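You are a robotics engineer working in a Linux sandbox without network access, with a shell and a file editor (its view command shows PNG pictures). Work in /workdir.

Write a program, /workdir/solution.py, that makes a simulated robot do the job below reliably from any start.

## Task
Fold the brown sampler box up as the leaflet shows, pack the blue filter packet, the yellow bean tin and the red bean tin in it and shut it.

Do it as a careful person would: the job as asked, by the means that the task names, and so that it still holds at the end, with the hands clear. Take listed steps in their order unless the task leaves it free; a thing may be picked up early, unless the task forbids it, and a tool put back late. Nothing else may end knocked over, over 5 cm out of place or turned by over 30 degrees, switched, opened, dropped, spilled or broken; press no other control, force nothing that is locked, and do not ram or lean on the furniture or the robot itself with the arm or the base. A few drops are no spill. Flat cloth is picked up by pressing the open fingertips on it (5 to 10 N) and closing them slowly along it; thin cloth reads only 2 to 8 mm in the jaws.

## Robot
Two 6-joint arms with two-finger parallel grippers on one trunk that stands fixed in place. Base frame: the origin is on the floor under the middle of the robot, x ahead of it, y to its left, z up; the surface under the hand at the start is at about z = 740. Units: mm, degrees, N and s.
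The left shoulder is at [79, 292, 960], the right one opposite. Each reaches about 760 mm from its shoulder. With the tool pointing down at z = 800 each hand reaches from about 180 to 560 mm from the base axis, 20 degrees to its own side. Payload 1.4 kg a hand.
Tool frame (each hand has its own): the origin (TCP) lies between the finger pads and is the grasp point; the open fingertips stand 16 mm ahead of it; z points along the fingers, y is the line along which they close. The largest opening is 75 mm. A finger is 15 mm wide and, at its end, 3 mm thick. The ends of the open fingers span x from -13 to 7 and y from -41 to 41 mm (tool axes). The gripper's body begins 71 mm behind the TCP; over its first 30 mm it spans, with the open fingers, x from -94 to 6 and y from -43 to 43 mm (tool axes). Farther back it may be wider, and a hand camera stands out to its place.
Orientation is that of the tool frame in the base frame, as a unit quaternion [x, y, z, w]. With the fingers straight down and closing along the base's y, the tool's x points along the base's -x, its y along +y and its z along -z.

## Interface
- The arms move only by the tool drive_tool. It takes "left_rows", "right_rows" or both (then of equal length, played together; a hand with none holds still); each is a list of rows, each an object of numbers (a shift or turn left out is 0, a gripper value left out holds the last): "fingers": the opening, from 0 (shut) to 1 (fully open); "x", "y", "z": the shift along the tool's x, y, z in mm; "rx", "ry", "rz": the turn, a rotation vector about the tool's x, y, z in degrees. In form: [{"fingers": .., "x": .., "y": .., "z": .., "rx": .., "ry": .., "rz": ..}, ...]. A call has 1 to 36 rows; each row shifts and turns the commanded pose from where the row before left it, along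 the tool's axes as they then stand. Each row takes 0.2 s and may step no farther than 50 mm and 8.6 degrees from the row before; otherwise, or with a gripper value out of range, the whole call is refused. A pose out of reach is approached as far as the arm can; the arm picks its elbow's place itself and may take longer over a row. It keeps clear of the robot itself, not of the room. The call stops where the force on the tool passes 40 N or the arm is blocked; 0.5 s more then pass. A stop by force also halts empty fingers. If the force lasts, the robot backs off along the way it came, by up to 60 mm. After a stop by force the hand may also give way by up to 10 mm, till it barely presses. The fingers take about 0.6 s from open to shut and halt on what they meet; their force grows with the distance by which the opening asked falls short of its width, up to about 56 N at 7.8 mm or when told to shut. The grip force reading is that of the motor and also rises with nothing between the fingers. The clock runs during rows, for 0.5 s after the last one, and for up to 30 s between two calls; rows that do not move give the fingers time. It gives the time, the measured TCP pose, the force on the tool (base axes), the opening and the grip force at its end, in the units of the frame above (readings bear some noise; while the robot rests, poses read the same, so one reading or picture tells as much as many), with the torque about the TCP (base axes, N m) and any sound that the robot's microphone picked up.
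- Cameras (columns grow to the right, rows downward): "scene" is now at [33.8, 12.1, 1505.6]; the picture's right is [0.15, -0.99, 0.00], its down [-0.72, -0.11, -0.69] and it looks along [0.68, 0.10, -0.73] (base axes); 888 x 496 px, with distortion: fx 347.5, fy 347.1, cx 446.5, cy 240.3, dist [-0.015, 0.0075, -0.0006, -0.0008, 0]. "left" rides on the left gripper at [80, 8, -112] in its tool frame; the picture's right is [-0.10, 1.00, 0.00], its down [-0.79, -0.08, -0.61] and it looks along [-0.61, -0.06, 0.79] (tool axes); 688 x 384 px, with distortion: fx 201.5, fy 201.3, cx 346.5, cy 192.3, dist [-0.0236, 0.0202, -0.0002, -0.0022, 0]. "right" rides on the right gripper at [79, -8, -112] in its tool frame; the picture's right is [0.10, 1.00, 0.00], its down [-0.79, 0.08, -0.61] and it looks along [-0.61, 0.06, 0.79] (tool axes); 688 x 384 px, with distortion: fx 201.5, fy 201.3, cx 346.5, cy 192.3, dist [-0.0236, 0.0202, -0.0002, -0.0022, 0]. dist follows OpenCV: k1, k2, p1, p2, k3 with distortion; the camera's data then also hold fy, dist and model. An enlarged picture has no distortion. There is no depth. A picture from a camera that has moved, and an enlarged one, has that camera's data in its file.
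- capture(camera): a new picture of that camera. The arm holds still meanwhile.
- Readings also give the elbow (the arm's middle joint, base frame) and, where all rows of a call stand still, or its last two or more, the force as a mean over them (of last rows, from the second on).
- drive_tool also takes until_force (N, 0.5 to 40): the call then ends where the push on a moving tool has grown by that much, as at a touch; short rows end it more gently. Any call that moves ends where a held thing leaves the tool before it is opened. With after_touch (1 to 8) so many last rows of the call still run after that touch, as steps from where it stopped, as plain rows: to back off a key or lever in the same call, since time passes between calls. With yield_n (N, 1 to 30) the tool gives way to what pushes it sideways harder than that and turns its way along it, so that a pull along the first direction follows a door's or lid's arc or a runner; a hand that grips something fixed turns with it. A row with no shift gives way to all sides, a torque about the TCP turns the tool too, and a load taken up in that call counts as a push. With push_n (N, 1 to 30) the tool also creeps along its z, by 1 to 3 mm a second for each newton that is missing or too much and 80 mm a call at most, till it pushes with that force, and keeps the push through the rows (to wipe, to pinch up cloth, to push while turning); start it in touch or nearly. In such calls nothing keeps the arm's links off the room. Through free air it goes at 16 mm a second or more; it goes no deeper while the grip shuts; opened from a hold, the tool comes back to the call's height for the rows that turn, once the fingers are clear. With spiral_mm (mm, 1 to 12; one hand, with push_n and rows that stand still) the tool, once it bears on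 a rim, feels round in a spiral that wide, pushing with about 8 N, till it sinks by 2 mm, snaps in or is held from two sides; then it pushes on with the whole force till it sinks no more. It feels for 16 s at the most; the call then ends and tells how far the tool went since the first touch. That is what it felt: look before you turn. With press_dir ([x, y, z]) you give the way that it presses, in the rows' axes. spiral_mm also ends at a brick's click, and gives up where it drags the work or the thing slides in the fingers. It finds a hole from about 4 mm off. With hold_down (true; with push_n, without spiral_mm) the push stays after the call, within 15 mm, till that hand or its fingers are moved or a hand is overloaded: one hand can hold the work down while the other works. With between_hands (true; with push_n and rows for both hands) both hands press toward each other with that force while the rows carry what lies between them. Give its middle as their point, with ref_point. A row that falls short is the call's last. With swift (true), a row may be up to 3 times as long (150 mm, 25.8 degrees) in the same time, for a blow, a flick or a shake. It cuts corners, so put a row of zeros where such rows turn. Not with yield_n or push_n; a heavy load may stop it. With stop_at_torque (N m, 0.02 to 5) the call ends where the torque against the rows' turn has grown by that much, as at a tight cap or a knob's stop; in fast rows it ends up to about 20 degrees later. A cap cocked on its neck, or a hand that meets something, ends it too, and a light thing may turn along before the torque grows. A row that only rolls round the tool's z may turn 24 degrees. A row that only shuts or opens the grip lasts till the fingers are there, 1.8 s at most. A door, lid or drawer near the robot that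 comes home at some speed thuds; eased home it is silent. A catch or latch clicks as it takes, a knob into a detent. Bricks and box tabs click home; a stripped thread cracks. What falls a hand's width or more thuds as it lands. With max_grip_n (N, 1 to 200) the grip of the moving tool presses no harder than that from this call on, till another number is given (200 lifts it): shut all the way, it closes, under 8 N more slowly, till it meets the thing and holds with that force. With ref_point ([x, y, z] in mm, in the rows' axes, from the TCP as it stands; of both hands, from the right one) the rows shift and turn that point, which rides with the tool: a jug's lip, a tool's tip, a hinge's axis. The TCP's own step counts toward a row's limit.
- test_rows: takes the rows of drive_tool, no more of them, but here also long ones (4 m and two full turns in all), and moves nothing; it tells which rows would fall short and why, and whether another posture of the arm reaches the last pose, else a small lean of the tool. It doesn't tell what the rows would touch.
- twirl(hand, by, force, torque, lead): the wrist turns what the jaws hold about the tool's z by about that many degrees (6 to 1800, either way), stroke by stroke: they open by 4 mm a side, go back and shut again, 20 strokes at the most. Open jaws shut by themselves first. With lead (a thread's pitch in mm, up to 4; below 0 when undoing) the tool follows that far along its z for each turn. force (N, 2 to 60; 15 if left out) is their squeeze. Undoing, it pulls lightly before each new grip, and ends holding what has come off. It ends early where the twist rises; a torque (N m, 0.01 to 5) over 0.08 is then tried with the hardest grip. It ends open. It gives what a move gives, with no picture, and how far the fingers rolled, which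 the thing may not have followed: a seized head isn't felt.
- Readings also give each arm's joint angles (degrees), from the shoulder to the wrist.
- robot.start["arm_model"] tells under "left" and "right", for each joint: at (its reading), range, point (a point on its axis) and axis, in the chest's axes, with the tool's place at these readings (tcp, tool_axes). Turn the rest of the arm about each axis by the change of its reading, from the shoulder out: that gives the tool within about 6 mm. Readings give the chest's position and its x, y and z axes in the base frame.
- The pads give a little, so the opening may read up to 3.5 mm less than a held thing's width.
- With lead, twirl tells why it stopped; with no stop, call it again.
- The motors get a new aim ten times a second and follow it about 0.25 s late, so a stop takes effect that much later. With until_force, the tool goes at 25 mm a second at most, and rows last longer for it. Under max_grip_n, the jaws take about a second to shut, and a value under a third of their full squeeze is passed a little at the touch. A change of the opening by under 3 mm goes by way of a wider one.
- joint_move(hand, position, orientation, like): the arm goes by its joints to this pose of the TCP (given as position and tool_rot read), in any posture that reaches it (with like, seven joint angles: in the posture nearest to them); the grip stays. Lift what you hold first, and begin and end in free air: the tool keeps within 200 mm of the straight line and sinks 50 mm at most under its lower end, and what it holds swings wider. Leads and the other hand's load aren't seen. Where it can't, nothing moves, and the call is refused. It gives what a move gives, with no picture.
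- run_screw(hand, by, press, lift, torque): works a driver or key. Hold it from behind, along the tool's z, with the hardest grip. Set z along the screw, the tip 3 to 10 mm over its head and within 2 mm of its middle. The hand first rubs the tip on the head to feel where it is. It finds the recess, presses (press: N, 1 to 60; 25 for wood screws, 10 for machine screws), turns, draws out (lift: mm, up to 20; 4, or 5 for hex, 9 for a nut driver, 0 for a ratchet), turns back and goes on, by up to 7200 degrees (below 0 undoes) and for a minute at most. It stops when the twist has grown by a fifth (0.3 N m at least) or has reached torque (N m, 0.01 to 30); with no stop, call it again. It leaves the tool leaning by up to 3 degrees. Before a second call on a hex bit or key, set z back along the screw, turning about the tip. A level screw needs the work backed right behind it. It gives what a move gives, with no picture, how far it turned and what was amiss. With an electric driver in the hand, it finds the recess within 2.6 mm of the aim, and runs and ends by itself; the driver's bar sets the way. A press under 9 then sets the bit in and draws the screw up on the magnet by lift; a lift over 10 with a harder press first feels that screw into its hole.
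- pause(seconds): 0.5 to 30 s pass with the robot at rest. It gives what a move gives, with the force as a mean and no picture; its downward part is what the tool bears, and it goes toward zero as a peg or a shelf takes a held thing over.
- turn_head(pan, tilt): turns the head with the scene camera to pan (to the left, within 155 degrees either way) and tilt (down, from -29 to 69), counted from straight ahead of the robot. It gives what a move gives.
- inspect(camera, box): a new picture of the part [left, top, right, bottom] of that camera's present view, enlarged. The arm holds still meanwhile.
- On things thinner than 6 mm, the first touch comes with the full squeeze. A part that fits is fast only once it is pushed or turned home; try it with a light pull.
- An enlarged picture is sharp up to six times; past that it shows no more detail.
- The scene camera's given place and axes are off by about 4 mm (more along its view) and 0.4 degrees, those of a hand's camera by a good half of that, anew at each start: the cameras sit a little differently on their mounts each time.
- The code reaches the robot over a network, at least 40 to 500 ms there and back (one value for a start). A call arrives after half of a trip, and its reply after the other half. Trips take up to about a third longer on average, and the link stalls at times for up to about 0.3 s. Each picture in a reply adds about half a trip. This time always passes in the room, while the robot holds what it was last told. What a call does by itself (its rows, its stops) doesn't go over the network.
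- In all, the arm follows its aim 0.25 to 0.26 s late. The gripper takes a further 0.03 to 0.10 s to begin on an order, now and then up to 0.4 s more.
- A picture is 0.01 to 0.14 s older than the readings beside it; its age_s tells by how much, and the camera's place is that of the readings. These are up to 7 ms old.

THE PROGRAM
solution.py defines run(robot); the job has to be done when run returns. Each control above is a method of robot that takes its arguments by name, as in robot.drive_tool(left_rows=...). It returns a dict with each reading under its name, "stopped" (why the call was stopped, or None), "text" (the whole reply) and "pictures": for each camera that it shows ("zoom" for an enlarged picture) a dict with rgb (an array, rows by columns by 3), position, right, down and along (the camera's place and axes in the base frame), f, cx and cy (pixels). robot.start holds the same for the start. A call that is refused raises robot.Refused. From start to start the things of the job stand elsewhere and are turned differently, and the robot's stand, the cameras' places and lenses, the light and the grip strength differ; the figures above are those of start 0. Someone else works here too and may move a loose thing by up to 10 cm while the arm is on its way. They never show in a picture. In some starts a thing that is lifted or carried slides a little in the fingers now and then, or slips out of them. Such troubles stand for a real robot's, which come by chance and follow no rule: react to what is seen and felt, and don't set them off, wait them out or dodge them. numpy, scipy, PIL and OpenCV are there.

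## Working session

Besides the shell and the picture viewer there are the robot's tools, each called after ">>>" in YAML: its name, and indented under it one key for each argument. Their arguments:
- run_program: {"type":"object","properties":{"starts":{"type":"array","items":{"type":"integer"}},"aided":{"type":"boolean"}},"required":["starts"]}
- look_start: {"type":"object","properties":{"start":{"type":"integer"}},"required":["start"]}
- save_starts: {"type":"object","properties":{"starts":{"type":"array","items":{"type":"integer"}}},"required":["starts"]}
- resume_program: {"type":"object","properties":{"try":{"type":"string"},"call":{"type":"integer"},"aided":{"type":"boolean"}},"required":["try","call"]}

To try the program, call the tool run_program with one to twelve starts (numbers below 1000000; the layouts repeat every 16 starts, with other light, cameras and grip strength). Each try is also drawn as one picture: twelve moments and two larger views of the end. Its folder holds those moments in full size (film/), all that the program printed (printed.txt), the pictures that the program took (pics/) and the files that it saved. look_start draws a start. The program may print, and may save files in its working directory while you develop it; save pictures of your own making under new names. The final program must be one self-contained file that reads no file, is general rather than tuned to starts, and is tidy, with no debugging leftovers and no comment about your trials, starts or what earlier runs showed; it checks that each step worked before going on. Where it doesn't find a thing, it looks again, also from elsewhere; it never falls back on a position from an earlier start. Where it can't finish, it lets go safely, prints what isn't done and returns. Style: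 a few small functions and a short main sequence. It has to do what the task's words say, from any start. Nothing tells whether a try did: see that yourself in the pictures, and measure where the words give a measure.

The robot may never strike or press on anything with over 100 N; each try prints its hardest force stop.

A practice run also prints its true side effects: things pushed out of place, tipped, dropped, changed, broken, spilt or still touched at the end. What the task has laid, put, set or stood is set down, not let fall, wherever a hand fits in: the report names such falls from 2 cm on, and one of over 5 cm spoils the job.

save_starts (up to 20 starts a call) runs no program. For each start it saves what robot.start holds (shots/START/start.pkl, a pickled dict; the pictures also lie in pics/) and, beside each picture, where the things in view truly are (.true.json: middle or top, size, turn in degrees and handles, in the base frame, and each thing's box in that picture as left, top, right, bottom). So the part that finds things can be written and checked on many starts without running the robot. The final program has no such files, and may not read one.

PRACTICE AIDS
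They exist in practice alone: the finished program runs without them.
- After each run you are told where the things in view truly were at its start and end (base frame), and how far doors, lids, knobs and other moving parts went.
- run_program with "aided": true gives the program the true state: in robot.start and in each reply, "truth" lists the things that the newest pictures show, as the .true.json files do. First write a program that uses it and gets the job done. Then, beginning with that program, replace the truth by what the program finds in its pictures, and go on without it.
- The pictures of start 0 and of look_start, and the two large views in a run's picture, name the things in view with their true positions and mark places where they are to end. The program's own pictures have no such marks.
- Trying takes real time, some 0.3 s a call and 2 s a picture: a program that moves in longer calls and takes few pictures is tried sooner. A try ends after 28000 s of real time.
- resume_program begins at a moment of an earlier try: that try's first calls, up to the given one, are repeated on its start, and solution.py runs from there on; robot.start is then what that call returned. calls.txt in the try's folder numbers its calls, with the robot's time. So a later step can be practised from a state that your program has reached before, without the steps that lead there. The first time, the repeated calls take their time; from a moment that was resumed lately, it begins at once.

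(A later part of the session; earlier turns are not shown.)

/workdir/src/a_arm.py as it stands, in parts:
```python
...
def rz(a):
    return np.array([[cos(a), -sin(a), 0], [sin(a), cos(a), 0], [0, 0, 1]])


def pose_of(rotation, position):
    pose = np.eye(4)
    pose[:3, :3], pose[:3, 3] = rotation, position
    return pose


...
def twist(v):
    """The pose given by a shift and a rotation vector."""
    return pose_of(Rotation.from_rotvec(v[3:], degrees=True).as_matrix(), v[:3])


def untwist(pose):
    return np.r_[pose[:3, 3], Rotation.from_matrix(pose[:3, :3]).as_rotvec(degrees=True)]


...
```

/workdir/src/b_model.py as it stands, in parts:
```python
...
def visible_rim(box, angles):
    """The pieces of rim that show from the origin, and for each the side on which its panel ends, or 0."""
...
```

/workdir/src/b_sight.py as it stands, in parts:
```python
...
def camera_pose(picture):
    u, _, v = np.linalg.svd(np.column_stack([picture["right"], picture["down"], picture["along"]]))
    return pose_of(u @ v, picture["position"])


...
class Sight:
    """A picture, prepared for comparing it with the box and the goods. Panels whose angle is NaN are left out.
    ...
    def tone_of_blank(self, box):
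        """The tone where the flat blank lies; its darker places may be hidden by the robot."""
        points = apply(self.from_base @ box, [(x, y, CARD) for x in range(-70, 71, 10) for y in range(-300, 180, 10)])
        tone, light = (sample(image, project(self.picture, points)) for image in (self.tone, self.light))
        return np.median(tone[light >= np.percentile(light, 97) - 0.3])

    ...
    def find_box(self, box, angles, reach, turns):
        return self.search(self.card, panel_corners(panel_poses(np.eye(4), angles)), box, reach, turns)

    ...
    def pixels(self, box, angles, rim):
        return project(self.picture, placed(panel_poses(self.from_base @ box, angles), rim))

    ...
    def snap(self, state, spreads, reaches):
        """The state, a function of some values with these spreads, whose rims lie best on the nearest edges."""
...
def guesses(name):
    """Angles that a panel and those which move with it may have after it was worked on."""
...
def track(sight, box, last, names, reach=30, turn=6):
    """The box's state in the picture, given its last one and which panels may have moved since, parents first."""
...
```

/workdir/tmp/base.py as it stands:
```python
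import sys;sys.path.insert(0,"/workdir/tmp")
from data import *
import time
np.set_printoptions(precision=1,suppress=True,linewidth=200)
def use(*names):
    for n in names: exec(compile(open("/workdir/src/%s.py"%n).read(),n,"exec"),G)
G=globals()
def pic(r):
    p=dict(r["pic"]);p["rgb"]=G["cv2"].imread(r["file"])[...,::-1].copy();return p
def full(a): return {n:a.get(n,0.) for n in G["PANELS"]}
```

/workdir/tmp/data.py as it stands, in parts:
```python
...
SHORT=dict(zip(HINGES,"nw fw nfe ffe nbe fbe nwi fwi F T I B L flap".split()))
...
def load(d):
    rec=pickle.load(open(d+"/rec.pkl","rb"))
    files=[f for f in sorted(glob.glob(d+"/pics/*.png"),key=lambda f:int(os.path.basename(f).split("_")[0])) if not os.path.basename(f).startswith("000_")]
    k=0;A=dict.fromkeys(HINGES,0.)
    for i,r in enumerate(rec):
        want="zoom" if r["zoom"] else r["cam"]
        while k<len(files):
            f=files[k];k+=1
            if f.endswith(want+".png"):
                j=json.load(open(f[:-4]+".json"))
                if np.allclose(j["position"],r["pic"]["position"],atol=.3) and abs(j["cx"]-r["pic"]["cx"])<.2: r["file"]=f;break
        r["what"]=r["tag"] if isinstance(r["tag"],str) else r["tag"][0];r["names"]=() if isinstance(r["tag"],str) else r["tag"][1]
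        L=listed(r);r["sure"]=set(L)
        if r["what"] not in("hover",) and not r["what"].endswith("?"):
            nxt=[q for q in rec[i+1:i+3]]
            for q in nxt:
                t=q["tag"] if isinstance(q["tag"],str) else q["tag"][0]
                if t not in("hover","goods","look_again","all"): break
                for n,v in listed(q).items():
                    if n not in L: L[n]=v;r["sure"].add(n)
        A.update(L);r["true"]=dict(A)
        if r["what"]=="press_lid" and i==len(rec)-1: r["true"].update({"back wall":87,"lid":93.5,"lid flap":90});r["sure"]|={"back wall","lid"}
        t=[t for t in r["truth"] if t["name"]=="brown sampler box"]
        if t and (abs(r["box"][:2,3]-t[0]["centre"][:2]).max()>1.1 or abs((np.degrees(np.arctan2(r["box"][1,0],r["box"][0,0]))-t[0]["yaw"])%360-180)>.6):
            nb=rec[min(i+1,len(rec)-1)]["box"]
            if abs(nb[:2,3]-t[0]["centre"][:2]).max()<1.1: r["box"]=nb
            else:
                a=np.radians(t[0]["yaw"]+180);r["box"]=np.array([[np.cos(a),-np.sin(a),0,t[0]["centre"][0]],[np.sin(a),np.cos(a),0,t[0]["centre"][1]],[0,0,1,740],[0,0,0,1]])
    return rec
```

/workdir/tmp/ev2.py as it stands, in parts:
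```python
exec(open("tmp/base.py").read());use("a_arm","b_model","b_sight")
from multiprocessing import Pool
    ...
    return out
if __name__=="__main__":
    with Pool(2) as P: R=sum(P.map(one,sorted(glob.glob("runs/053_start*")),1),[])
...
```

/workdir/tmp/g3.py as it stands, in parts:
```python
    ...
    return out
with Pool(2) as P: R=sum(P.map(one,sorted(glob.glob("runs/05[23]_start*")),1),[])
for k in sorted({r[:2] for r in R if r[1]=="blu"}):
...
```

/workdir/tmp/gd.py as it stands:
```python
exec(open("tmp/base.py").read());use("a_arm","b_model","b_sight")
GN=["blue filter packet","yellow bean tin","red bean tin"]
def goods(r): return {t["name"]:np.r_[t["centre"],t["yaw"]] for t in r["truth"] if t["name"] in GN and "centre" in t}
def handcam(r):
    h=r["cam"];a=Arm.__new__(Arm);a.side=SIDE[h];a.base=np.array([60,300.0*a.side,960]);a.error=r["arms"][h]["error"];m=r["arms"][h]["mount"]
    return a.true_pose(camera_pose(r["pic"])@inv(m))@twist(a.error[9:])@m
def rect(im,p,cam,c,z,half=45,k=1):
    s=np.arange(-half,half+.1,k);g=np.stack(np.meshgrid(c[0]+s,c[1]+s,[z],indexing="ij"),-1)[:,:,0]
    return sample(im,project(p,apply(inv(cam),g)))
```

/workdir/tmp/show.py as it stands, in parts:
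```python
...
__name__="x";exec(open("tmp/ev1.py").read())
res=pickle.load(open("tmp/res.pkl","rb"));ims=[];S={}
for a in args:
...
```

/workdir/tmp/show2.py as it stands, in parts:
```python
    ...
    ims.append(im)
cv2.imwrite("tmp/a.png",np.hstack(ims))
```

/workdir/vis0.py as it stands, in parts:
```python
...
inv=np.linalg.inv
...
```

```bash
cd /workdir; sed -n '/^FRONT = /,/^def front_stands/p' tmp/c_steps_052.py; python3 summ.py 052 | cut -c1-600 | sed 's/sett.*\^I/../' 
```

```text
FRONT = Flap(0, 91.5, 90, 53)


def jaws(frame, point, tilt, width, finger, force=(0, 0)):
    """A waypoint of the left hand at the front wall, with its outer (1) or inner (-1) fingertip at the point."""
    return aim(astride(frame, 1, point, -tilt, finger * width / 2, lean=-15), frame[:3, :3] @ [force[0], 0, force[1]],
               width=width)


def on_inner_wall(frame, top, inner, distance, tilt, force, gap=0):
    """The inner fingertip pushing on the inner wall, with the outer one just off the upright front wall."""
    def way(angle):
        return np.array([-sin(angle), cos(angle)])

    point = [gap, 54.4] + 7 * way(top) + distance * way(top + inner) + CARD / 2 * way(top + inner - 90)
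    push = force * way(top + inner + 90)
    return jaws(frame, point, tilt, max(20 * (tilt > 0), (gap + CARD / 2 - point[0]) / cos(tilt)), -1,
                (min(push[0], 0), push[1]))


def raise_front(bot, scene, frame):
    """Get under the loosened inner wall, raise the front wall with it and start the wall top over."""
    def under(radius, angle, width):
        return aim(astride(frame, 1, along(radius, angle), -50, -width / 2 - 3, lean=-15), width=width)

    angle = scene.bend("inner wall")
    radius = 55.5 + 53.4 * cos(angle) - (53.4 * sin(angle) - 8) / 1.5
    bot.go(left=[under(120, 3.3, 0), under(radius, 4, 0), under(radius - 1, 12, 0), under(radius - 2, 22, 0),
                 under(radius - 2, 34, 0)], step=8)
    if bot.miss("left") > 10:
        raise Trouble("the fingers did not get under the inner wall")
    bot.go(left=[under(radius - 2, 48, 0)] + [under(radius - 2, a, 20) for a in (62, 76, 88)]
           + [under(radius - 3, 72, 20), under(radius - 6, 58, 20)] + [under(69, a, 20) for a in (52, 66, 80, 94)], step=12)
    bot.go(left=[on_inner_wall(frame, 12, 28, 11, 50, 5), on_inner_wall(frame, 35, 28, 10, 48, 7)], step=4)
    bot.go(left=[on_inner_wall(frame, 55, 32, 9, 42, 11, 1), on_inner_wall(frame, 45, 25, 9, 40, 4, 5)], step=4)


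def raise_front_again(bot, scene, frame):
    """Push a front wall that has sprung back upright again, by its outer face."""
    start = scene.angles["front wall"] - 14
    way = [jaws(frame, along(50, angle), 40, 24, 1, (-2 * (angle > start), 0)) for angle in np.linspace(start, 86, 5)]
    bot.go(left=[raised(way[0].pose, 20)] + way, step=8)
    bot.go(left=jaws(frame, (3, 55), 40, 22, 1, (-2, 0)), step=4)


def roll_front(bot, scene):
    """Roll the wall top and the inner wall over the ears, and squeeze till the tabs click into their slots."""
    def beyond():
        return jaws(crease(scene.box, FRONT), (124, 0), 50, 6, 1).pose

    hold(bot, scene, "right", (0, -50, 3), 38)
    hover(bot, scene, "left", beyond(), 100)
    bot.go(left=[aim(raised(beyond(), 40), width=0), raised(beyond(), 5)], grip=FULL_GRIP)
    offset = bot.land("left", beyond())
    steep, slanted, upright = (raised(crease(scene.box, FRONT), share * offset) for share in (1, 0.7, 0.35))
    (raise_front if scene.angles["front wall"] < 20 else raise_front_again)(bot, scene, steep)
    bot.go(left=on_inner_wall(steep, 60, 30, 8, 38, 12, 3), step=4)
    bot.go(left=on_inner_wall(steep, 85, 35, 9, 36, 15, 2), step=4)
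    bot.go(left=[on_inner_wall(steep, 92, 35, 18, 26, 7, 2), on_inner_wall(slanted, 92, 40, 30, 12, 4, 2),
                 on_inner_wall(upright, 92, 46, 43, 0, 2, 2)], step=5)
    bot.go(left=[jaws(upright, (2.5, z), 0, width, 1) for z, width in ((19, 35), (17, 31), (15, 27), (15, 23))])
    bot.go(left=[jaws(upright, (2, z), 0, width, 1) for z, width in ((16, 19), (17, 15), (17, 11))])
    bot.go(left=[jaws(upright, (1.4, 17), 0, 9.8, 1)._replace(width=0), 0, 0])
    bot.go(left=jaws(upright, (1.4, 14), 0, 9.8, 1, (0, -6))._replace(width=None), grip=6)
    bot.go(left=[jaws(upright, (1.4, 20), 0, 9.8, 1)._replace(width=28), 28, 28], grip=FULL_GRIP)
    bot.go(left=[45, jaws(upright, (22, 95), 0, 45, 1)], step=15)
    scene.look("left", "front wall", "wall top", "inner wall")


def front_locked(scene):
    return scene.angles["front wall"] > 84 and scene.bend("inner wall") > 168


def move_over(bot, scene):
    """Slide the tray to the left, so that the left hand can reach the lid."""
    bot.park("right")
    hold_front(bot, scene)
    bot.go(left=raised(bot.goal("left"), 2))
    slide(bot, scene, "left", scene.second_home)
    bot.go(left=[raised(bot.goal("left"), -2), 35, 35, raised(bot.goal("left"), 75)])
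    bot.arms["left"].holding = None
    scene.look("left")


# ---------------------------------------------------------------- back wall and lid

def lid_frame(back, lid):
    """A frame on the crease between back wall and lid: -y along the lid, z off its inner face."""
    return pose_of(rx(-back), [0, -91.5, CARD / 2]) @ pose_of(rx(-lid), [0, -53.1, 0])


def lift_lid(bot, scene):
    """Lift the lid off the table by its near wing, so that a finger can get behind it."""
    def pose(back, lid):
        return scene.box @ lid_frame(back, lid) @ tool([-82, -110, 20], DOWN, [0, -1, 0], -45)

    back, lid = scene.angles["back wall"], scene.angles["lid"]
    bot.park("right")
    hold(bot, scene, "left", (0, 45, 3), 25)
    hover(bot, scene, "right", pose(back, lid), 100)
    bot.go(right=[aim(raised(pose(back, lid), 45), width=30), pose(back, lid), 0], grip=FULL_GRIP)
    if bot.width("right") < 1.2:
        raise Trouble("the wing is not in the fingers")
    bot.go(right=[pose(*angles) for angles in np.linspace((back, lid), (50, 6), 8)[1:]])
    bot.call("pause", seconds=5)
    bot.go(right=[pose(*angles) for angles in np.linspace((50, 6), (26, 1), 4)[1:]])
    bot.go(right=[24, 24, pose(26, 1) @ twist([0, 0, -50, 0, 0, 0]), raised(pose(26, 1) @ twist([0, 0, -50, 0, 0, 0]), 40)])
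    scene.look("right", "back wall", "lid")


def behind_lid(scene, back, lid, gap=0, press=0):
    """The shut fingers of the right hand at the lid's outer face, or at its upper edge while it leans back."""
    frame = lid_frame(back, lid)
    if back + lid < 90:
        point = apply(frame, [0, -172, 0]) + [0, -4.4 - gap, -30]
    else:
        point = apply(frame, [0, -142, -4.4 * sin(back + lid) - 1.4 * cos(back + lid) ** 2 - gap])
    return aim(scene.box @ tool(point, [0, sin(16), -cos(16)], [-1, 0, 0]), scene.box[:3, :3] @ frame[:3, 2] * press)


def push_lid(bot, scene, to):
    """Get behind the lid, push the back wall upright and bend the lid over by `to`; gives the angles on the way."""
    start = np.array([scene.angles["back wall"], scene.angles["lid"]])
    hover(bot, scene, "right", behind_lid(scene, *start, 25).pose, 235 * sin(min(start.sum(), 90)) + 25)
    middle = np.array([90, max(15, start[1])])
    angles = [*np.linspace(start, middle, 8), *np.linspace(middle, (90, to), int(abs(to - middle[1]) / 7) + 1)[1:]]
    bot.go(right=[behind_lid(scene, *start, 25)._replace(width=0)], grip=FULL_GRIP)
    bot.go(right=[behind_lid(scene, *pair, 0, 1.2) for pair in angles], step=20)
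    if bot.miss("right") > 14:
        raise Trouble("the lid does not follow")
    return angles


def raise_back(bot, scene):
    """Stand the back wall up, with the lid on it, long enough to crease it."""
    hold(bot, scene, "left", (0, 45, 3), 25)
    angles = push_lid(bot, scene, 15)
    scene.look("left", "back wall", "lid")
    bot.call("pause", seconds=15)
    bot.go(right=[behind_lid(scene, *pair) for pair in angles[::-1] if pair[0] > 50]
           + [behind_lid(scene, 45, 3, 20), raised(behind_lid(scene, 45, 3, 20).pose, 70)], step=20)
    scene.look("right", "back wall", "lid")


def on_flap(scene, lid, flap, force=0):
    frame = lid_frame(90, lid) @ pose_of(rx(-flap), [0, -171.9, 0])
    return aim(scene.box @ tool(apply(frame, [0, -28, -4.4]), [0, -sin(30), -cos(30)], [-1, 0, 0]),
               scene.box[:3, :3] @ frame[:3, 2] * force, width=0)


def shut_lid(bot, scene):
    """Bend the lid over so that its wings and flap go inside the walls, and press it home."""
    bot.park("right")
    hold(bot, scene, "left", (0, 89, 56), 40, 10)
    push_lid(bot, scene, 30)
    scene.look("left", "back wall", "lid")
    bot.go(right=[behind_lid(scene, 90, lid, 0, 1.5) for lid in range(35, 61, 5)], step=12)
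    scene.look("left", "back wall", "lid")
    bot.let_go("left")
    flap = scene.angles["lid flap"]
    if flap < 97:
        bot.travel("left", shifted(on_flap(scene, 70, flap).pose, [0, 30, 0]), 110)
        bot.go(right=[behind_lid(scene, 90, lid, 0, 1.5) for lid in (65, 70)], step=12)
        bot.go(left=[shifted(on_flap(scene, 70, flap).pose, [0, 25, 0]), on_flap(scene, 70, flap), on_flap(scene, 70, 98, 1.5)], step=10)
        scene.look("left", "back wall", "lid")
        bot.go(right=[behind_lid(scene, 90, lid, 0, 3) for lid in (72, 74, 76, 78, 79)],
               left=[on_flap(scene, lid, f, 2.5) for lid, f in ((71, 100), (72, 102), (73, 104), (74, 106), (75, 108))])
        scene.look("left", "back wall", "lid")
        bot.go(left=[shifted(bot.goal("left"), [0, 35, 5]), shifted(bot.goal("left"), [0, 70, 50])])
    else:
        bot.go(right=[behind_lid(scene, 90, lid, 0, 1.5) for lid in (65, 70, 75, 80)], step=8)
    scene.look("left", "back wall", "lid")
    bot.go(right=[behind_lid(scene, 90, 85, 0, 4), behind_lid(scene, 90, 90, 0, 8)], step=6)
    scene.look("left", "back wall", "lid")
    bot.call("pause", seconds=25)
    bot.go(right=[behind_lid(scene, 90, 90, gap) for gap in (0, 15, 40, 70)], step=8)
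    scene.look("right", "back wall", "lid")
    bot.call("pause", seconds=10)
    scene.look("left", "back wall", "lid")


def lid_shut(scene):
    return scene.angles["back wall"] > 82 and scene.angles["back wall"] + scene.angles["lid"] > 174


# ---------------------------------------------------------------- the goods

# Where each is to lie in the box, and the way in which the fingers close on it there.
PLACES = {"blue filter packet": (-33, 30, 90), "yellow bean tin": (43, 28, 90), "red bean tin": (0, -40, 0)}


def grip_on(lean, tilt=0, offset=0):
    """The tool's pose on a good, in a frame under the good whose x is the way in which the fingers close."""
    height = 5 + max(0, -lean - 45) + abs(tilt) / 4
    return tool([0, offset, height], [sin(tilt), 0, -cos(tilt)], [0, 1, 0], lean)


PLAIN_GRIP = grip_on(-22)  # the wedge-shaped fingers stand evenly about their tips


def all_grips(name):
    """Ways to take a good that lies very near or very far, the plainest first."""
    choices = product((-22, -32, -40, -46, -50, -5, 10, 25), (0, -4, 4, -8, 8), (0, 4 if "tin" in name else 18))
    return [grip_on(*choice) for choice in sorted(choices, key=lambda c: abs(c[0] + 22) + 3 * abs(c[1]) + c[2])]


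def room_at(bot, scene, name, pose):
    """The room that the left arm has in this pose, and that its fingers and camera have among the other goods."""
    parts = apply(pose, [[0, 42, 16], [0, -42, 16], CAMERA])
    gaps = [(norm(parts - [*other[:2], TABLE + 10], axis=1) - [40, 40, 65]).min()
            for key, other in scene.goods.items() if key != name]
    return min(bot.arms["left"].room(pose), *gaps)


def best_grasp(bot, scene, name, grips):
    """The good's frame and the first of the grips that there is room for, or None."""
    x, y, yaw = scene.goods[name]
    places = [on_table(x, y, yaw + turn) for turn in range(0, 360, 15 if "tin" in name else 180)]
    for grip in grips:
        place = max(places, key=lambda place: room_at(bot, scene, name, place @ grip))
        if room_at(bot, scene, name, place @ grip) > 3:
            return place, grip
    return None


def draw_nearer(bot, scene, name):
    """Hook the shut fingers behind the near end of a good that lies badly for a grasp, and pull it round."""
    arm, (x, y, yaw) = bot.arms["left"], scene.goods[name]
    heading = np.degrees(np.arctan2(y - arm.base[1], x - arm.base[0]))
    yaw = heading + (50 if "tin" in name else (yaw - heading + 90) % 180 - 90)
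    end = 0 if "tin" in name else 18 * np.sign(yaw - heading)
    points = apply(on_table(x, y, yaw), [[across, end, 7] for across in (52, 20, -15)])

    def poses(facing):
        return [arm.within_reach(tool(point, DOWN, rz(heading) @ [0, facing, 0], -22)) for point in points]

    way = poses(best_facing(arm, poses))
    bot.travel("left", way[0], 70)
    bot.go(left=[aim(raised(way[0], 30), width=0), *way, raised(way[-1], 60)], step=12, grip=FULL_GRIP)
    bot.park("left")
    scene.find_goods()


def pick(bot, scene, name, grips):
    """Lift a good with the left hand; gives the grip that it took."""
    bot.let_go("left")
    for _ in range(3):
        place, grip = best_grasp(bot, scene, name, grips) or (None, None)
        if place is None:
            raise Trouble(f"the {name} is out of reach")
        bot.travel("left", place @ grip, 75)
        bot.go(left=75, grip=FULL_GRIP)
        scene.look_at_good(name)
        x, y, yaw = scene.goods[name]
        if norm(place[:2, 3] - [x, y]) < 15:
            break
    turn = 0 if "tin" in name else (yaw - yaw_of(place) + 90) % 180 - 90
    pose = raised(on_table(x, y, yaw_of(place) + turn) @ grip, scene.floor_under(name))
    bot.go(left=[raised(pose, 30), pose], step=15)
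    bot.go(left=0, grip=20)
    bot.go(left=raised(pose, 30), step=15)
    check_held(bot, name)
    return grip


def check_held(bot, name):
    if not 44 < bot.width("left") < 60:
        raise Trouble(f"the {name} is not in the fingers")


def put(bot, scene, name, place, grip, height):
    """Carry the held good at this height to the place, set it down and let go."""
    pose, start = place @ grip, bot.goal("left")
    bot.go(left=[raised(start, max(0, pose[2, 3] + height - start[2, 3])), raised(pose, height)], step=25)
    check_held(bot, name)
    bot.go(left=[raised(pose, 10), raised(pose, -2)], step=10)
    opening = bot.width("left") + 11
    bot.go(left=[opening, opening, raised(pose, 80)], step=20, grip=FULL_GRIP)
    scene.goods[name] = np.r_[place[:2, 3], yaw_of(place)]
    scene.look_at_good(name)


def is_aside(bot, scene, name):
    return scene.goods[name][1] > scene.row - 20 and best_grasp(bot, scene, name, [PLAIN_GRIP]) is not None


def set_aside(bot, scene, name):
    """Move a good out of the way of the folding, to a free place on the left that is in easy reach."""
    if best_grasp(bot, scene, name, all_grips(name)) is None:
        return draw_nearer(bot, scene, name)
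    grip = pick(bot, scene, name, all_grips(name))
    others = np.array([good[:2] for key, good in scene.goods.items() if key != name])
    now = yaw_of(bot.goal("left") @ inv(grip))
    places = [on_table(x, scene.row, now + turn) for x in range(int(max(scene.near + 48, 320)), 600, 10)
              if norm(others - [x, scene.row], axis=1).min() > 88 for turn in sorted(range(-150, 151, 15), key=abs)]
    place = max(places, key=lambda place: min(8, room_at(bot, scene, name, place @ grip),
                                              room_at(bot, scene, name, place @ PLAIN_GRIP)))
    put(bot, scene, name, place, grip, 30)


def is_packed(scene, name):
    x, y, _ = apply(inv(scene.box), [*scene.goods[name][:2], TABLE])
    return np.hypot(x - PLACES[name][0], y - PLACES[name][1]) < 12


def pack(bot, scene, name):
    bot.park("right")
    if best_grasp(bot, scene, name, [PLAIN_GRIP]) is None:
        return set_aside(bot, scene, name)
    pick(bot, scene, name, [PLAIN_GRIP])
    x, y, closing = PLACES[name]
    put(bot, scene, name, scene.box @ pose_of(rz(closing), [x, y, CARD]), PLAIN_GRIP, 68)


# ---------------------------------------------------------------- the job

def repeat(bot, scene, what, done, action, tries=4):
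    """Do an action until the pictures show that it has worked."""
    for _ in range(tries):
        if done():
            return
        try:
            action()
        except Trouble:
            bot.back_off()
            scene.look_again()
    if not done():
        raise GiveUp(what)


def job(bot, scene):
    def step(what, done, action, *arguments, tries=4):
        repeat(bot, scene, what, done, lambda: action(bot, scene, *arguments), tries)

    def bend(name, least, action, *arguments):
        step(f"folding the {name}", lambda: scene.bend(name) > least, action, name, *arguments)

    for name in sorted(PLACES, key=lambda name: norm(scene.goods[name][:2] - bot.arms["left"].base[:2])):
        step(f"setting the {name} aside", lambda: is_aside(bot, scene, name), set_aside, name, tries=6)
    step("placing the blank", lambda: stands_at(scene, scene.home), bring_home)
    bend("near wall", 80, fold, 1, (45, 55, 3), 150, 13, 15)
    bend("far wall", 80, fold, 1, (-40, 55, 3), 150, 13, 15)
    loosen(bot, scene, "inner wall", FLAPS["inner wall"], 17)
    bend("far front ear", 70, turn_ear)
    bend("near front ear", 70, turn_ear)
    step("locking the front wall", lambda: front_locked(scene), roll_front)
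    bend("near back ear", 75, turn_ear)
    bend("far back ear", 75, turn_ear)
    step("moving the tray", lambda: stands_at(scene, scene.second_home), move_over)
    bend("near wing", scene.wings[0], fold, 1, (45, -162, 3), *scene.wings[1:])
    bend("far wing", scene.wings[0], fold, -1, (-50, -162, 3), *scene.wings[1:])
    bend("lid flap", scene.variant[0], fold, -1, (0, -165, 3), *scene.variant[1:])
    step("lifting the lid", lambda: scene.angles["back wall"] > 12, lift_lid)
    step("raising the back wall", lambda: scene.angles["back wall"] > 32, raise_back, tries=2)
    for name in PLACES:
        step(f"packing the {name}", lambda: is_packed(scene, name), pack, name)
    step("shutting the lid", lambda: lid_shut(scene), shut_lid, tries=1)


def run(robot):
    bot = Bot(robot)
    try:
        scene = Scene(bot)
        job(bot, scene)
    except (GiveUp, Trouble) as failure:
        print("Not done:", failure)
        bot.back_off()
    else:
        bot.park("right")
        bot.park("left")
start0 90 ..18 ffe=85 nfe=86 F57/81/12 F57/81/12!((left hand): force on tool) F89/75/96 nbe=85 fbe=89 movi ^nwi0 ^nwi16 ^nwi32 nwi=66 nwi=93 ^fwi7 ^fwi26 fwi=94 ^flap16 ^flap29 flap=100 lift:B16/L-1/f100 rais:B40/L0/f100 pack-b pack-y pack-r shut:B85/L69/f99 GIVEUP
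start1 90 ..21 ffe=86 nfe=86 F90/79/100 nbe=76 fbe=89 movi ^nwi0 ^nwi0 ^nwi17 ^nwi33 nwi=92 ^fwi10 ^fwi30 fwi=92 ^flap8 ^flap29 flap=80 lift:B3/L8/f80 lift:B10/L10/f80 lift:B14/L8/f80 rais:B10/L21/f80 rais:B11/L23/f77 GIVEUP
start2 90 ..19 ffe=87 nfe=84 F52/31/71 F52/32/71 F52/32/71!((left hand): force on tool) F52/32/72 GIVEUP
start3 90 ..24 ffe=86 nfe=86 F90/70/109 nbe=87 fbe=89 movi ^nwi4 ^nwi8 ^nwi28 nwi=94 ^fwi14 ^fwi32 fwi=94 ^flap6 ^flap28 flap=101 lift:B16/L-1/f101 rais:B40/L0/f101 pack-b pack-y pack-r shut:B45/L38/f94!((right hand): force on too) GIVEUP
start4 82 ..1 GIVEUP
start6 82 ..24 ffe=87 nfe=85 F90/81/98 nbe=83 fbe=89 movi ^nwi0!((right hand): force on too) ^nwi11 ^nwi11!((right hand): force on too) ^nwi30 nwi=81 ^fwi19 ^fwi34 fwi=81 ^flap21 ^flap36 flap=77 lift:B14/L-2/f77 rais:B39/L0/f77 pack-b pack-y!((left hand): force on tool) pack-y pack-r shut:B37/L16/f77!((right hand): force on too) GIVEUP
start8 75 ..18 ffe=-14 ffe=81 nfe=87 F96/7/13 F96/7/13 F96/7/13 F96/7/13 GIVEUP
start9 90 ..17 ffe=84 nfe=86 F90/80/99 nbe=86 fbe=89 movi ^nwi0!((right hand): force on too) ^nwi19 ^nwi33 nwi=56 nwi=93 ^fwi8 ^fwi28 fwi=93 ^flap12 ^flap31 flap=77 lift:B15/L-2/f77 rais:B40/L0/f77 pack-b pack-y pack-r shut:B87/L65/f77 GIVEUP
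start10 82 ..22 ffe=85 nfe=85 F52/33/68 F52/33/71 F52/33/72 F52/33/72 GIVEUP
start11 90 ..21 ffe=87 nfe=87 F90/80/99 nbe=85 fbe=89 movi ^nwi16 ^nwi32 nwi=94 ^fwi10 ^fwi29 fwi=95 ^flap20 ^flap33 flap=81 lift:B15/L-1/f81 rais:B40/L0/f81 pack-b pack-y pack-r!(red bean tin is not in fin) pack-r shut:B88/L94/f85
start12 90 ..25 ffe=87 nfe=85 F90/80/99 nbe=84 fbe=89 movi ^nwi20 ^nwi33 nwi=93 ^fwi13 ^fwi13 ^fwi31 fwi=96 ^flap13 ^flap32 flap=67 lift:B15/L-2/f67 rais:B40/L0/f67 pack-b pack-y pack-r shut:B85/L69/f-3 GIVEUP
start14 90 ..20 ffe=87 nfe=86 F90/78/101 nbe=83 fbe=89 movi ^nwi0!((right hand): force on too) ^nwi5 ^nwi26 nwi=66 nwi=94 ^fwi10 ^fwi29 fwi=91 ^flap9 ^flap29 flap=78 lift:B17/L-1/f78 rais:B40/L0/f78 pack-b pack-y pack-r shut:B47/L43/f70!((right hand): force on too) GIVEUP
```

```bash
cd /workdir; cat > tmp/ev1.py <<'E'
exec(open("tmp/base.py").read());use("a_arm","b_model","b_sight")
from multiprocessing import Pool
FLAT=full({})
def draw(s,box,angles,z=1):
    im=cv2.resize(s.picture["rgb"][...,::-1],None,fx=z,fy=z,interpolation=cv2.INTER_CUBIC);im=((im/255.)**.75*255).astype("u1")
    for p in s.pixels(box,angles,visible_rim(s.from_base@box,angles)[0]).mean(1): cv2.circle(im,tuple(((p+.5)*z-.5).round().astype(int)),int(z>1),(255,255,0),-1)
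    return im
def names_of(r):
    n=r["names"][0] if r["names"] else None
    if r["what"]=="fold" and n.endswith("wall"): return [n,n.replace("wall","front ear"),n.replace("wall","back ear")]
    if r["what"]=="turn_ear": return list(r["names"])[::-1]
    if n=="back wall": return ["lid"]
    return [n] if n and n!="all" else []
def setup(d):
    rec=load(d);r=[r for r in rec if r["zoom"]][0];p=pic(r);ct=Sight(p,camera_pose(p),0).tone_of_blank(r["box"]);s=Sight(p,camera_pose(p),ct)
    b=s.find_box(r["box"],FLAT,30,range(-2,3))[1];seen,_=s.snap(lambda v:(b@twist(v),FLAT),[20,20,8,.3,.3,3],(8,5,3,2));return rec,ct,r["box"]@inv(seen)
def one(d):
    rec,ct,fix=setup(d);out=[];rng=np.random.default_rng(0)
    for i,r in enumerate(rec):
        if not r["zoom"] or "file" not in r or r["what"] in("hover","","look_again") or r["what"].endswith("?") or (r["what"]=="press_lid" and i<len(rec)-1) or r["box"][1,3]>200: continue
        if ONLY and not any(o in r["what"]+":"+"".join(r["names"][:1]) for o in ONLY): continue
        names=names_of(r);p=pic(r);t=time.time();s=Sight(p,fix@camera_pose(p),ct);T=full(r["true"])
        moved=[k for n in names for k in guesses(n)[0]];A=T|{k:rec[i-1]["true"][k] for k in moved}
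        if r["what"]=="fold": A[names[0]]=88
        if r["what"]=="turn_ear": A[names[1]]=88
        if r["what"]=="bring_home": A[names[0]]=35
        if r["what"]=="pinch": A[names[0]]+=10*(names[0]!="inner wall")
        box,A=track(s,r["box"]@pose_of(rz(rng.normal()*1.5),[*rng.normal(size=2)*6,0]),A,names)
        e=untwist(inv(r["box"])@box)[[0,1,5]]
        out.append(dict(d=d,i=i,what=r["what"],names=names,e=e,t=time.time()-t,est=A,true=T,sure=r["sure"],moved=moved,box=box,m=s.match,sup=s.support))
    return out
ONLY=[a for a in sys.argv[1:] if "=" not in a]
if __name__=="__main__":
    with Pool(2) as P: res=sum(P.map(one,sorted(glob.glob("runs/05[23]_start*")),1),[])
    pickle.dump(res,open("tmp/res.pkl","wb"));g={}
    for o in res:
        for k in o["moved"]:
            if k in o["sure"]:
                f=lambda A:A[k]+(A["wall top"] if k=="inner wall" else A["back wall"] if k=="lid" else 0)
                if k!="wall top": g.setdefault((o["what"],SHORT[k]),[]).append((f(o["est"])-f(o["true"]),f(o["true"]),o["d"][7]+o["d"][-2:],o["i"],o["m"],o["sup"]))
    for k,v in g.items():
        e=np.array([a[0] for a in v]);bad=[a for a in v if abs(a[0]-np.median(e))>3]
        print("%-11s %-4s n%3d med %5.1f mad %4.1f m %.2f s %.2f bad %d"%(*k,len(e),np.median(e),1.48*np.median(abs(e-np.median(e))),min(a[4] for a in v),min(a[5] for a in v),len(bad))," ".join("%s/%d:%.0f%+.0f"%(a[2],a[3],a[1],a[0]) for a in bad[:5]))
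    res=[o for o in res if not(o["what"]=="press_lid" and o["true"]["lid"]<80)];E=np.array([o["e"] for o in res]);print("pose",E.mean(0),E.std(0),abs(E).max(0),"t %.2f"%np.mean([o["t"] for o in res]),[(o["d"][7]+o["d"][-2:],o["i"]) for o in res if abs(o["e"]).max()>3.5][:12])
E
time OMP_NUM_THREADS=1 python3 tmp/ev1.py
```

```text
pinch       nw   n 66 med  -0.5 mad  0.7 m 0.17 s 0.37 bad 2 211/57:43+32 2t9/40:23+52
bring_home  nw   n 23 med  -0.8 mad  0.4 m 0.43 s 0.39 bad 2 2t3/39:48+38 2t9/42:48+38
fold        nw   n 46 med  -0.6 mad  0.4 m 0.83 s 0.49 bad 1 2t8/48:87-21
fold        nfe  n 35 med   0.4 mad  0.4 m 0.83 s 0.49 bad 1 2t8/48:0+19
fold        nbe  n 46 med  -0.1 mad  0.4 m 0.83 s 0.49 bad 1 2t8/48:0+17
pinch       fw   n 66 med   0.3 mad  2.3 m 0.69 s 0.68 bad 25 2t0/47:27+16 2t1/53:29+14 210/42:23+4 211/68:28+7 212/48:31+5
fold        fw   n 43 med   0.2 mad  0.5 m 0.86 s 0.55 bad 2 2t2/52:86-4 2t4/53:87-3
fold        ffe  n 43 med   0.9 mad  1.4 m 0.86 s 0.55 bad 0 
fold        fbe  n 43 med   0.5 mad  0.7 m 0.86 s 0.55 bad 0 
pinch       I    n 81 med   1.4 mad  1.4 m 0.57 s 0.76 bad 4 211/80:8+5 212/60:25-2 318/66:18-2 318/68:26-2
turn_ear    fw   n 34 med   0.2 mad  0.5 m 0.86 s 0.70 bad 0 
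turn_ear    ffe  n 22 med   1.0 mad  2.1 m 1.02 s 0.76 bad 7 2t0/63:85+12 2t1/68:86+12 210/77:85+8 212/63:87+11 214/65:87+5
turn_ear    nw   n 39 med  -0.7 mad  0.2 m 0.98 s 0.70 bad 1 331/72:92-4
turn_ear    nfe  n 26 med   0.7 mad  1.2 m 0.98 s 0.71 bad 1 2t2/67:84+4
roll_front  F    n 40 med  -1.2 mad  2.2 m 0.86 s 0.61 bad 5 2t8/79:96-6 2t8/82:96-7 2t8/85:96-6 2t8/88:96-6 317/76:51+2
roll_front  I    n 40 med   0.6 mad  1.4 m 0.86 s 0.61 bad 9 2t0/69:93+6 2t0/75:171-150 2t1/74:179+6 211/93:179+6 2t6/69:179+6
turn_ear    nbe  n 13 med   1.0 mad  0.2 m 1.09 s 0.70 bad 0 
turn_ear    fbe  n 12 med  -0.4 mad  0.3 m 0.86 s 0.70 bad 0 
pinch       nwi  n 35 med  -0.9 mad  1.3 m 1.12 s 0.61 bad 0 
fold        nwi  n 26 med  -0.6 mad  0.4 m 0.74 s 0.53 bad 3 214/90:86-13 317/95:92-4 331/98:93-5
pinch       fwi  n 28 med   5.3 mad  6.3 m 1.31 s 0.65 bad 18 2t0/101:7+0 2t0/103:26+11 2t1/100:30+10 211/113:10+1 211/115:29+8
fold        fwi  n 21 med  -0.4 mad  0.9 m 0.80 s 0.58 bad 0 
pinch       flap n 24 med   1.1 mad  2.6 m 1.37 s 0.65 bad 4 2t0/113:29+4 211/123:20+5 212/103:32-2 331/111:35-2
fold        flap n 20 med   0.2 mad  1.4 m 0.72 s 0.37 bad 4 2t1/113:80+25 211/129:81+25 2t6/110:87+3 317/114:79+5
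lift_lid    B    n  9 med  -0.5 mad  1.5 m 0.89 s 0.50 bad 1 317/116:16-5
lift_lid    L    n 14 med  -0.1 mad  1.2 m 0.89 s 0.50 bad 5 2t1/119:12+7 2t1/122:12+10 211/132:-2+15 212/110:-3+16 2t3/110:-2+17
raise_back  L    n 19 med   0.6 mad  2.6 m 0.87 s 0.53 bad 9 2t0/123:29+75 211/135:13+91 211/137:-0+40 212/113:14+90 212/115:-0+38
raise_back  B    n 13 med   0.5 mad  0.4 m 0.87 s 0.55 bad 1 2t1/130:11-7
shut_lid    B    n 28 med   2.1 mad  0.6 m 1.00 s 0.52 bad 0 
shut_lid    L    n 39 med   1.1 mad  1.6 m 0.72 s 0.49 bad 13 212/123:67+51 212/125:103+47 212/127:114+47 212/129:122+48 212/131:122+49
bring_home  fw   n  2 med   3.0 mad  1.6 m 1.21 s 0.84 bad 0 
press_lid   B    n  3 med   2.8 mad  0.3 m 1.51 s 0.61 bad 0 
press_lid   L    n  3 med  -0.9 mad  0.2 m 1.51 s 0.61 bad 0 
press_front F    n  1 med   0.8 mad  0.0 m 1.24 s 0.76 bad 0 
press_front I    n  1 med   2.1 mad  0.0 m 1.24 s 0.76 bad 0 
pose [-0.7 -0.5  0.1] [2.2 1.3 0.2] [43.6 20.   1. ] t 0.85 [('2t1', 113), ('211', 57), ('211', 129), ('2t3', 39), ('2t9', 40), ('2t9', 42), ('2t9', 92)]
real	5m12.967s
user	9m51.913s
sys	0m2.555s
```

```bash
cd /workdir; cat > tmp/sh.py <<'E'
__name__="x";exec(open("tmp/ev1.py").read())
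res=pickle.load(open("tmp/res.pkl","rb"));ims=[]
for a in sys.argv[1:]:
    k,i=a.split("/");o=[o for o in res if o["d"][7]+o["d"][-2:]==k and o["i"]==int(i)][0];rec,ct,fix=setup(o["d"]);p=pic(rec[o["i"]]);s=Sight(p,fix@camera_pose(p),ct)
    im=cv2.resize(draw(s,o["box"],o["est"]),(560,314),interpolation=cv2.INTER_AREA);cv2.putText(im,a,(5,20),0,.7,(0,0,255),2);ims.append(im)
while len(ims)%3: ims.append(ims[0]*0)
cv2.imwrite("tmp/a.png",np.vstack([np.hstack(ims[i:i+3]) for i in range(0,len(ims),3)]))
E
python3 tmp/sh.py 211/57 2t9/40 2t3/39 2t0/47 2t0/63 2t0/103
```

```text
(no output)
```

View /workdir/tmp/a.png

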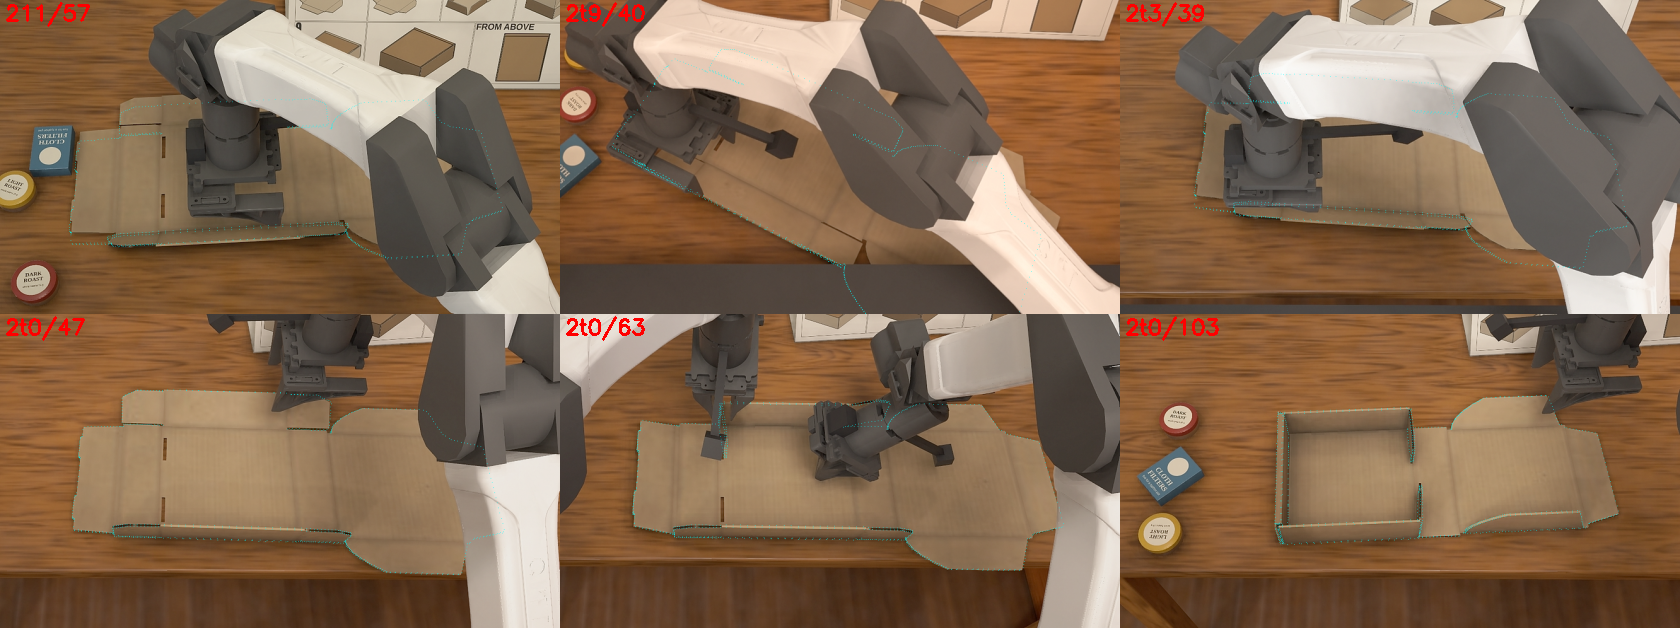

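```bash
cd /workdir; python3 - <<'E'
import pickle
res=pickle.load(open("tmp/res.pkl","rb"))
for w,k in(("pinch","far wall"),("pinch","far wing"),("pinch","lid flap"),("bring_home","far wall"),("turn_ear","far front ear"),("turn_ear","near front ear")):
    print(w,k," ".join("%.0f:%.0f"%p for p in sorted((o["true"][k],o["est"][k]) for o in res if o["d"][7]=="3" and o["what"]==w and k in o["moved"] and k in o["sure"])))
print(" ".join("%.0f/%.0f/%.0f:%.0f/%.0f/%.0f"%tuple(o[A][k] for A in("true","est") for k in("front wall","wall top","inner wall")) for o in res if o["d"][7]=="3" and o["what"] in("roll_front","press_front")))
print(" ".join("%.0f/%.0f:%.0f/%.0f"%tuple(o[A][k] for A in("true","est") for k in("back wall","lid")) for o in res if o["d"][7]=="3" and "lid" in o["moved"]))
E
```

```text
pinch far wall 0:0 0:0 0:0 0:0 0:0 0:0 3:3 3:3 7:7 9:9 15:12 15:15 16:14 16:16 16:14 16:17 20:21 20:21 22:22 24:24 27:24 27:48 28:37 28:25 29:41 29:36 29:38 31:35 32:34 32:37 33:37 36:42 36:44 38:38 38:38 39:38 39:39 40:44 44:43
pinch far wing 6:7 7:8 14:16 20:31 26:35 26:37 31:38 35:38 38:39 46:46 54:51
pinch lid flap 4:7 8:9 18:19 21:22 25:24 29:27 33:35 35:33
bring_home far wall 49:50
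turn_ear far front ear 82:87 86:85 86:86 87:87 87:87 87:87 88:87 88:88 88:88 88:88
turn_ear near front ear -24:-23 -13:-13 -10:-10 -10:-10 -10:-9 80:80 81:80 86:86 86:87 86:86 86:88 87:87 87:88 87:87 88:88
51/57/45:52/47/55 52/30/67:50/45/52 52/30/67:50/47/50 51/50/50:53/40/59 90/80/99:91/83/97 52/32/78:50/50/61 52/32/78:50/50/60 52/33/78:50/49/62 52/31/78:50/53/56 52/55/41:53/40/58 52/33/77:51/44/66 52/32/77:51/44/66 52/32/77:51/44/66 52/33/77:51/44/66 51/54/48:52/48/54 90/81/98:90/79/99 51/55/38:52/43/50 90/84/95:90/81/100 90/94/85:90/81/100 51/57/48:52/47/58 90/82/98:91/79/99
16/-1:11/4 39/-0:40/-1 16/-2:16/-2 39/-0:40/-2 87/94:90/90 15/-2:16/-3 40/-0:40/-1 87/94:90/90 15/-2:14/-1 40/-0:41/-1 87/94:89/90
```

```bash
cd /workdir; cat tmp/data.py; python3 - <<'E'
exec(open("tmp/base.py").read())
import collections
c=collections.Counter((r["what"],r["names"][:1],r["cam"],r["zoom"]) for d in glob.glob("runs/052_start*") for r in load(d) if "file" in r and r["cam"]!="scene")
print(c)
E
```

```text
import pickle,glob,re,json,numpy as np,os
NAMES={"right side":"near wall","left side":"far wall","right front ear":"near front ear","left front ear":"far front ear","right back ear":"near back ear","left back ear":"far back ear","right lid wing":"near wing","left lid wing":"far wing"}
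HINGES=list(NAMES.values())+["front wall","wall top","inner wall","back wall","lid","lid flap"]
SHORT=dict(zip(HINGES,"nw fw nfe ffe nbe fbe nwi fwi F T I B L flap".split()))
def listed(r): return {NAMES.get(t["name"][18:],t["name"][18:]):t["now"] for t in r["truth"] if "now" in t}
def load(d):
    rec=pickle.load(open(d+"/rec.pkl","rb"))
    files=[f for f in sorted(glob.glob(d+"/pics/*.png"),key=lambda f:int(os.path.basename(f).split("_")[0])) if not os.path.basename(f).startswith("000_")]
    k=0;A=dict.fromkeys(HINGES,0.)
    for i,r in enumerate(rec):
        want="zoom" if r["zoom"] else r["cam"]
        while k<len(files):
            f=files[k];k+=1
            if f.endswith(want+".png"):
                j=json.load(open(f[:-4]+".json"))
                if np.allclose(j["position"],r["pic"]["position"],atol=.3) and abs(j["cx"]-r["pic"]["cx"])<.2: r["file"]=f;break
        r["what"]=r["tag"] if isinstance(r["tag"],str) else r["tag"][0];r["names"]=() if isinstance(r["tag"],str) else r["tag"][1]
        L=listed(r);r["sure"]=set(L)
        if r["what"] not in("hover",) and not r["what"].endswith("?"):
            nxt=[q for q in rec[i+1:i+3]]
            for q in nxt:
                t=q["tag"] if isinstance(q["tag"],str) else q["tag"][0]
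                if t not in("hover","goods","look_again","all"): break
                for n,v in listed(q).items():
                    if n not in L: L[n]=v;r["sure"].add(n)
        A.update(L);r["true"]=dict(A)
        if r["what"]=="press_lid" and i==len(rec)-1: r["true"].update({"back wall":87,"lid":93.5,"lid flap":90});r["sure"]|={"back wall","lid"}
        t=[t for t in r["truth"] if t["name"]=="brown sampler box"]
        if t and (abs(r["box"][:2,3]-t[0]["centre"][:2]).max()>1.1 or abs((np.degrees(np.arctan2(r["box"][1,0],r["box"][0,0]))-t[0]["yaw"])%360-180)>.6):
            nb=rec[min(i+1,len(rec)-1)]["box"]
            if abs(nb[:2,3]-t[0]["centre"][:2]).max()<1.1: r["box"]=nb
            else:
                a=np.radians(t[0]["yaw"]+180);r["box"]=np.array([[np.cos(a),-np.sin(a),0,t[0]["centre"][0]],[np.sin(a),np.cos(a),0,t[0]["centre"][1]],[0,0,1,740],[0,0,0,1]])
    return rec
Counter({('cal', (), 'left', False): 145, ('cal', (), 'right', False): 145, ('hover', (), 'right', False): 142, ('hover', (), 'left', False): 43, ('blue filter packet', (), 'left', False): 39, ('red bean tin', (), 'left', False): 39, ('pinch', ('inner wall',), 'right', False): 39, ('yellow bean tin', (), 'left', False): 38, ('pinch', ('near wall',), 'right', False): 35, ('shut_lid', ('back wall',), 'left', False): 35, ('pinch', ('far wall',), 'right', False): 27, ('fold', ('near wall',), 'right', False): 24, ('fold', ('far wall',), 'right', False): 24, ('look_again', ('all',), 'right', False): 23, ('fold', ('near wing',), 'right', False): 22, ('roll_front', ('front wall',), 'left', False): 20, ('pinch', ('near wing',), 'right', False): 20, ('pinch', ('far wing',), 'right', False): 17, ('fold', ('far wing',), 'right', False): 16, ('pinch', ('lid flap',), 'right', False): 16, ('fold',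 ('lid flap',), 'right', False): 16, ('bring_home', ('near wall',), 'right', False): 12, ('turn_ear', ('far front ear',), 'left', False): 12, ('turn_ear', ('near front ear',), 'left', False): 11, ('lift_lid', ('back wall',), 'right', False): 10, ('raise_back', ('back wall',), 'left', False): 9, ('raise_back', ('back wall',), 'right', False): 9, ('turn_ear', ('near back ear',), 'right', False): 8, ('turn_ear', ('far back ear',), 'right', False): 8, ('move_over', (), 'left', False): 8, ('shut_lid', ('back wall',), 'right', False): 4, ('bring_home', ('far wall',), 'right', False): 1})
```

```bash
cd /workdir; cat > tmp/h1.py <<'E'
exec(open("tmp/gd.py").read())
from multiprocessing import Pool
FLAT=full({})
def one(d):
    rec=load(d);out=[];cal=[r for r in rec if r["what"]=="cal" and r["cam"]=="right" and "file" in r];ct=np.median([Sight(pic(r),handcam(r),0).tone_of_blank(r["box"]) for r in cal[3:]]);rng=np.random.default_rng(0);last=FLAT
    for i,r in enumerate(rec):
        if r["what"]=="pinch" and r["cam"]=="right" and "file" in r and r["names"][0] in r["sure"]:
            n=r["names"][0];s=Sight(pic(r),handcam(r),ct);T=full(r["true"]);t=time.time()
            box,A=track(s,r["box"]@pose_of(rz(rng.normal()*.5),[*rng.normal(size=2)*2,0]),T|{n:last[n]+8},[n],12,3)
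            f=lambda A:A[n]+(n=="inner wall")*A["wall top"]
            out.append((n,f(T),f(A),s.support,d[-2:]+"/%d"%i,untwist(inv(r["box"])@box)[[0,1,5]]));last=T
    return out
with Pool(2) as P: R=sum(P.map(one,sorted(glob.glob("runs/052_start*")),1),[])
for k in sorted({r[0] for r in R}):
    S=sorted([r for r in R if r[0]==k],key=lambda r:r[1]);print(k,"sup %.2f"%min(r[3] for r in S),np.std([r[5] for r in S],0)," ".join("%.0f:%.0f"%r[1:3]+("("+r[4]+")")*(abs(r[1]-r[2])>5) for r in S if r[1]>3))
E
time OMP_NUM_THREADS=1 python3 tmp/h1.py
```

```text
Traceback (most recent call last):
  File "/workdir/tmp/h1.py", line 15, in <module>
    S=sorted([r for r in R if r[0]==k],key=lambda r:r[1]);print(k,"sup %.2f"%min(r[3] for r in S),np.std([r[5] for r in S],0)," ".join("%.0f:%.0f"%r[1:3]+("("+r[4]+")")*(abs(r[1]-r[2])>5) for r in S if r[1]>3))
                                                                                                                              ~~~~~~~~^^^^^^^^^^^^^^^^^^^^^^^^^^^^^^^^^^^^^^^^^^^^^^^^^^^^^^^^^^^^^^^^^^^^^^^^^^^
  File "/workdir/tmp/h1.py", line 15, in <genexpr>
    S=sorted([r for r in R if r[0]==k],key=lambda r:r[1]);print(k,"sup %.2f"%min(r[3] for r in S),np.std([r[5] for r in S],0)," ".join("%.0f:%.0f"%r[1:3]+("("+r[4]+")")*(abs(r[1]-r[2])>5) for r in S if r[1]>3))
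                                                                                                                                                          ~~~~~~~~~~~~~~^^~~~~~~~~~~~~~~~~~
TypeError: can't multiply sequence by non-int of type 'numpy.bool'

real	0m43.866s
user	1m17.749s
sys	0m1.259s
```

```bash
cd /workdir; sed -i 's/\*(abs(r\[1\]-r\[2\])>5)/*int(abs(r[1]-r[2])>5)/' tmp/h1.py; OMP_NUM_THREADS=1 python3 tmp/h1.py
```

```text
far wall sup 0.27 [1.7 1.3 0.6] 8:8 15:0(t0/44) 16:9(11/65) 16:11 16:27(t9/49) 16:20 16:19 16:18 16:28(t6/45) 17:17 17:-2(t4/48) 17:15 23:24 27:34(t0/46) 28:28 29:25 29:27 29:34 29:31 30:33 30:33 30:37(t9/51) 31:31 31:37(t4/50)
far wing sup 0.51 [1.6 1.1 0.5] 7:28(t0/100) 8:36(t9/100) 10:12 10:10 10:16(11/112) 13:19(12/88) 13:21(12/90) 14:14 19:16 26:31(t0/102) 28:37(t9/102) 29:28 29:27 30:29 31:33 32:29 34:33
inner wall sup 0.26 [3.  2.7 0.3] 5:5 6:6 6:8 6:8 6:7 7:8 7:5 7:7 8:10 8:10 8:8 11:11 13:13 13:13 13:12 13:14 14:14 14:14 15:14 15:16 16:14 16:17 16:16 16:17 18:17 18:16 18:17 18:18 20:20 21:21 21:21 22:23 24:23 24:25 25:25
lid flap sup 0.56 [1.2 0.7 0.3] 6:9 8:9 9:10 12:11 13:12 16:13 20:16 21:20 28:22(t3/102) 29:26 29:24(14/109) 29:27 31:33 32:30 33:32 36:35
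near wall sup 0.50 [0.9 4.5 0.3] 3:10(11/37) 4:2 4:6 4:11(t8/37) 5:12(t8/39) 8:13(10/47) 9:8 10:8 10:15 13:14 15:15 15:18 15:15 17:12 17:14 18:14 20:16 20:15(11/43) 20:17 21:20 23:25 23:17(t0/35) 24:23 24:18(11/45) 26:27 28:25 28:28 28:21(t6/36) 29:28 31:24(10/51) 31:29 31:28 43:37(11/56)
near wing sup 0.82 [1.9 0.6 0.4] 4:11(t3/79) 5:11(14/84) 8:12 11:12 16:13 16:12 17:12 19:13(t9/86) 20:13(12/78) 26:21(14/86) 28:19(t3/83) 30:27 32:26(t0/88) 32:32 33:29 33:29 33:30
```

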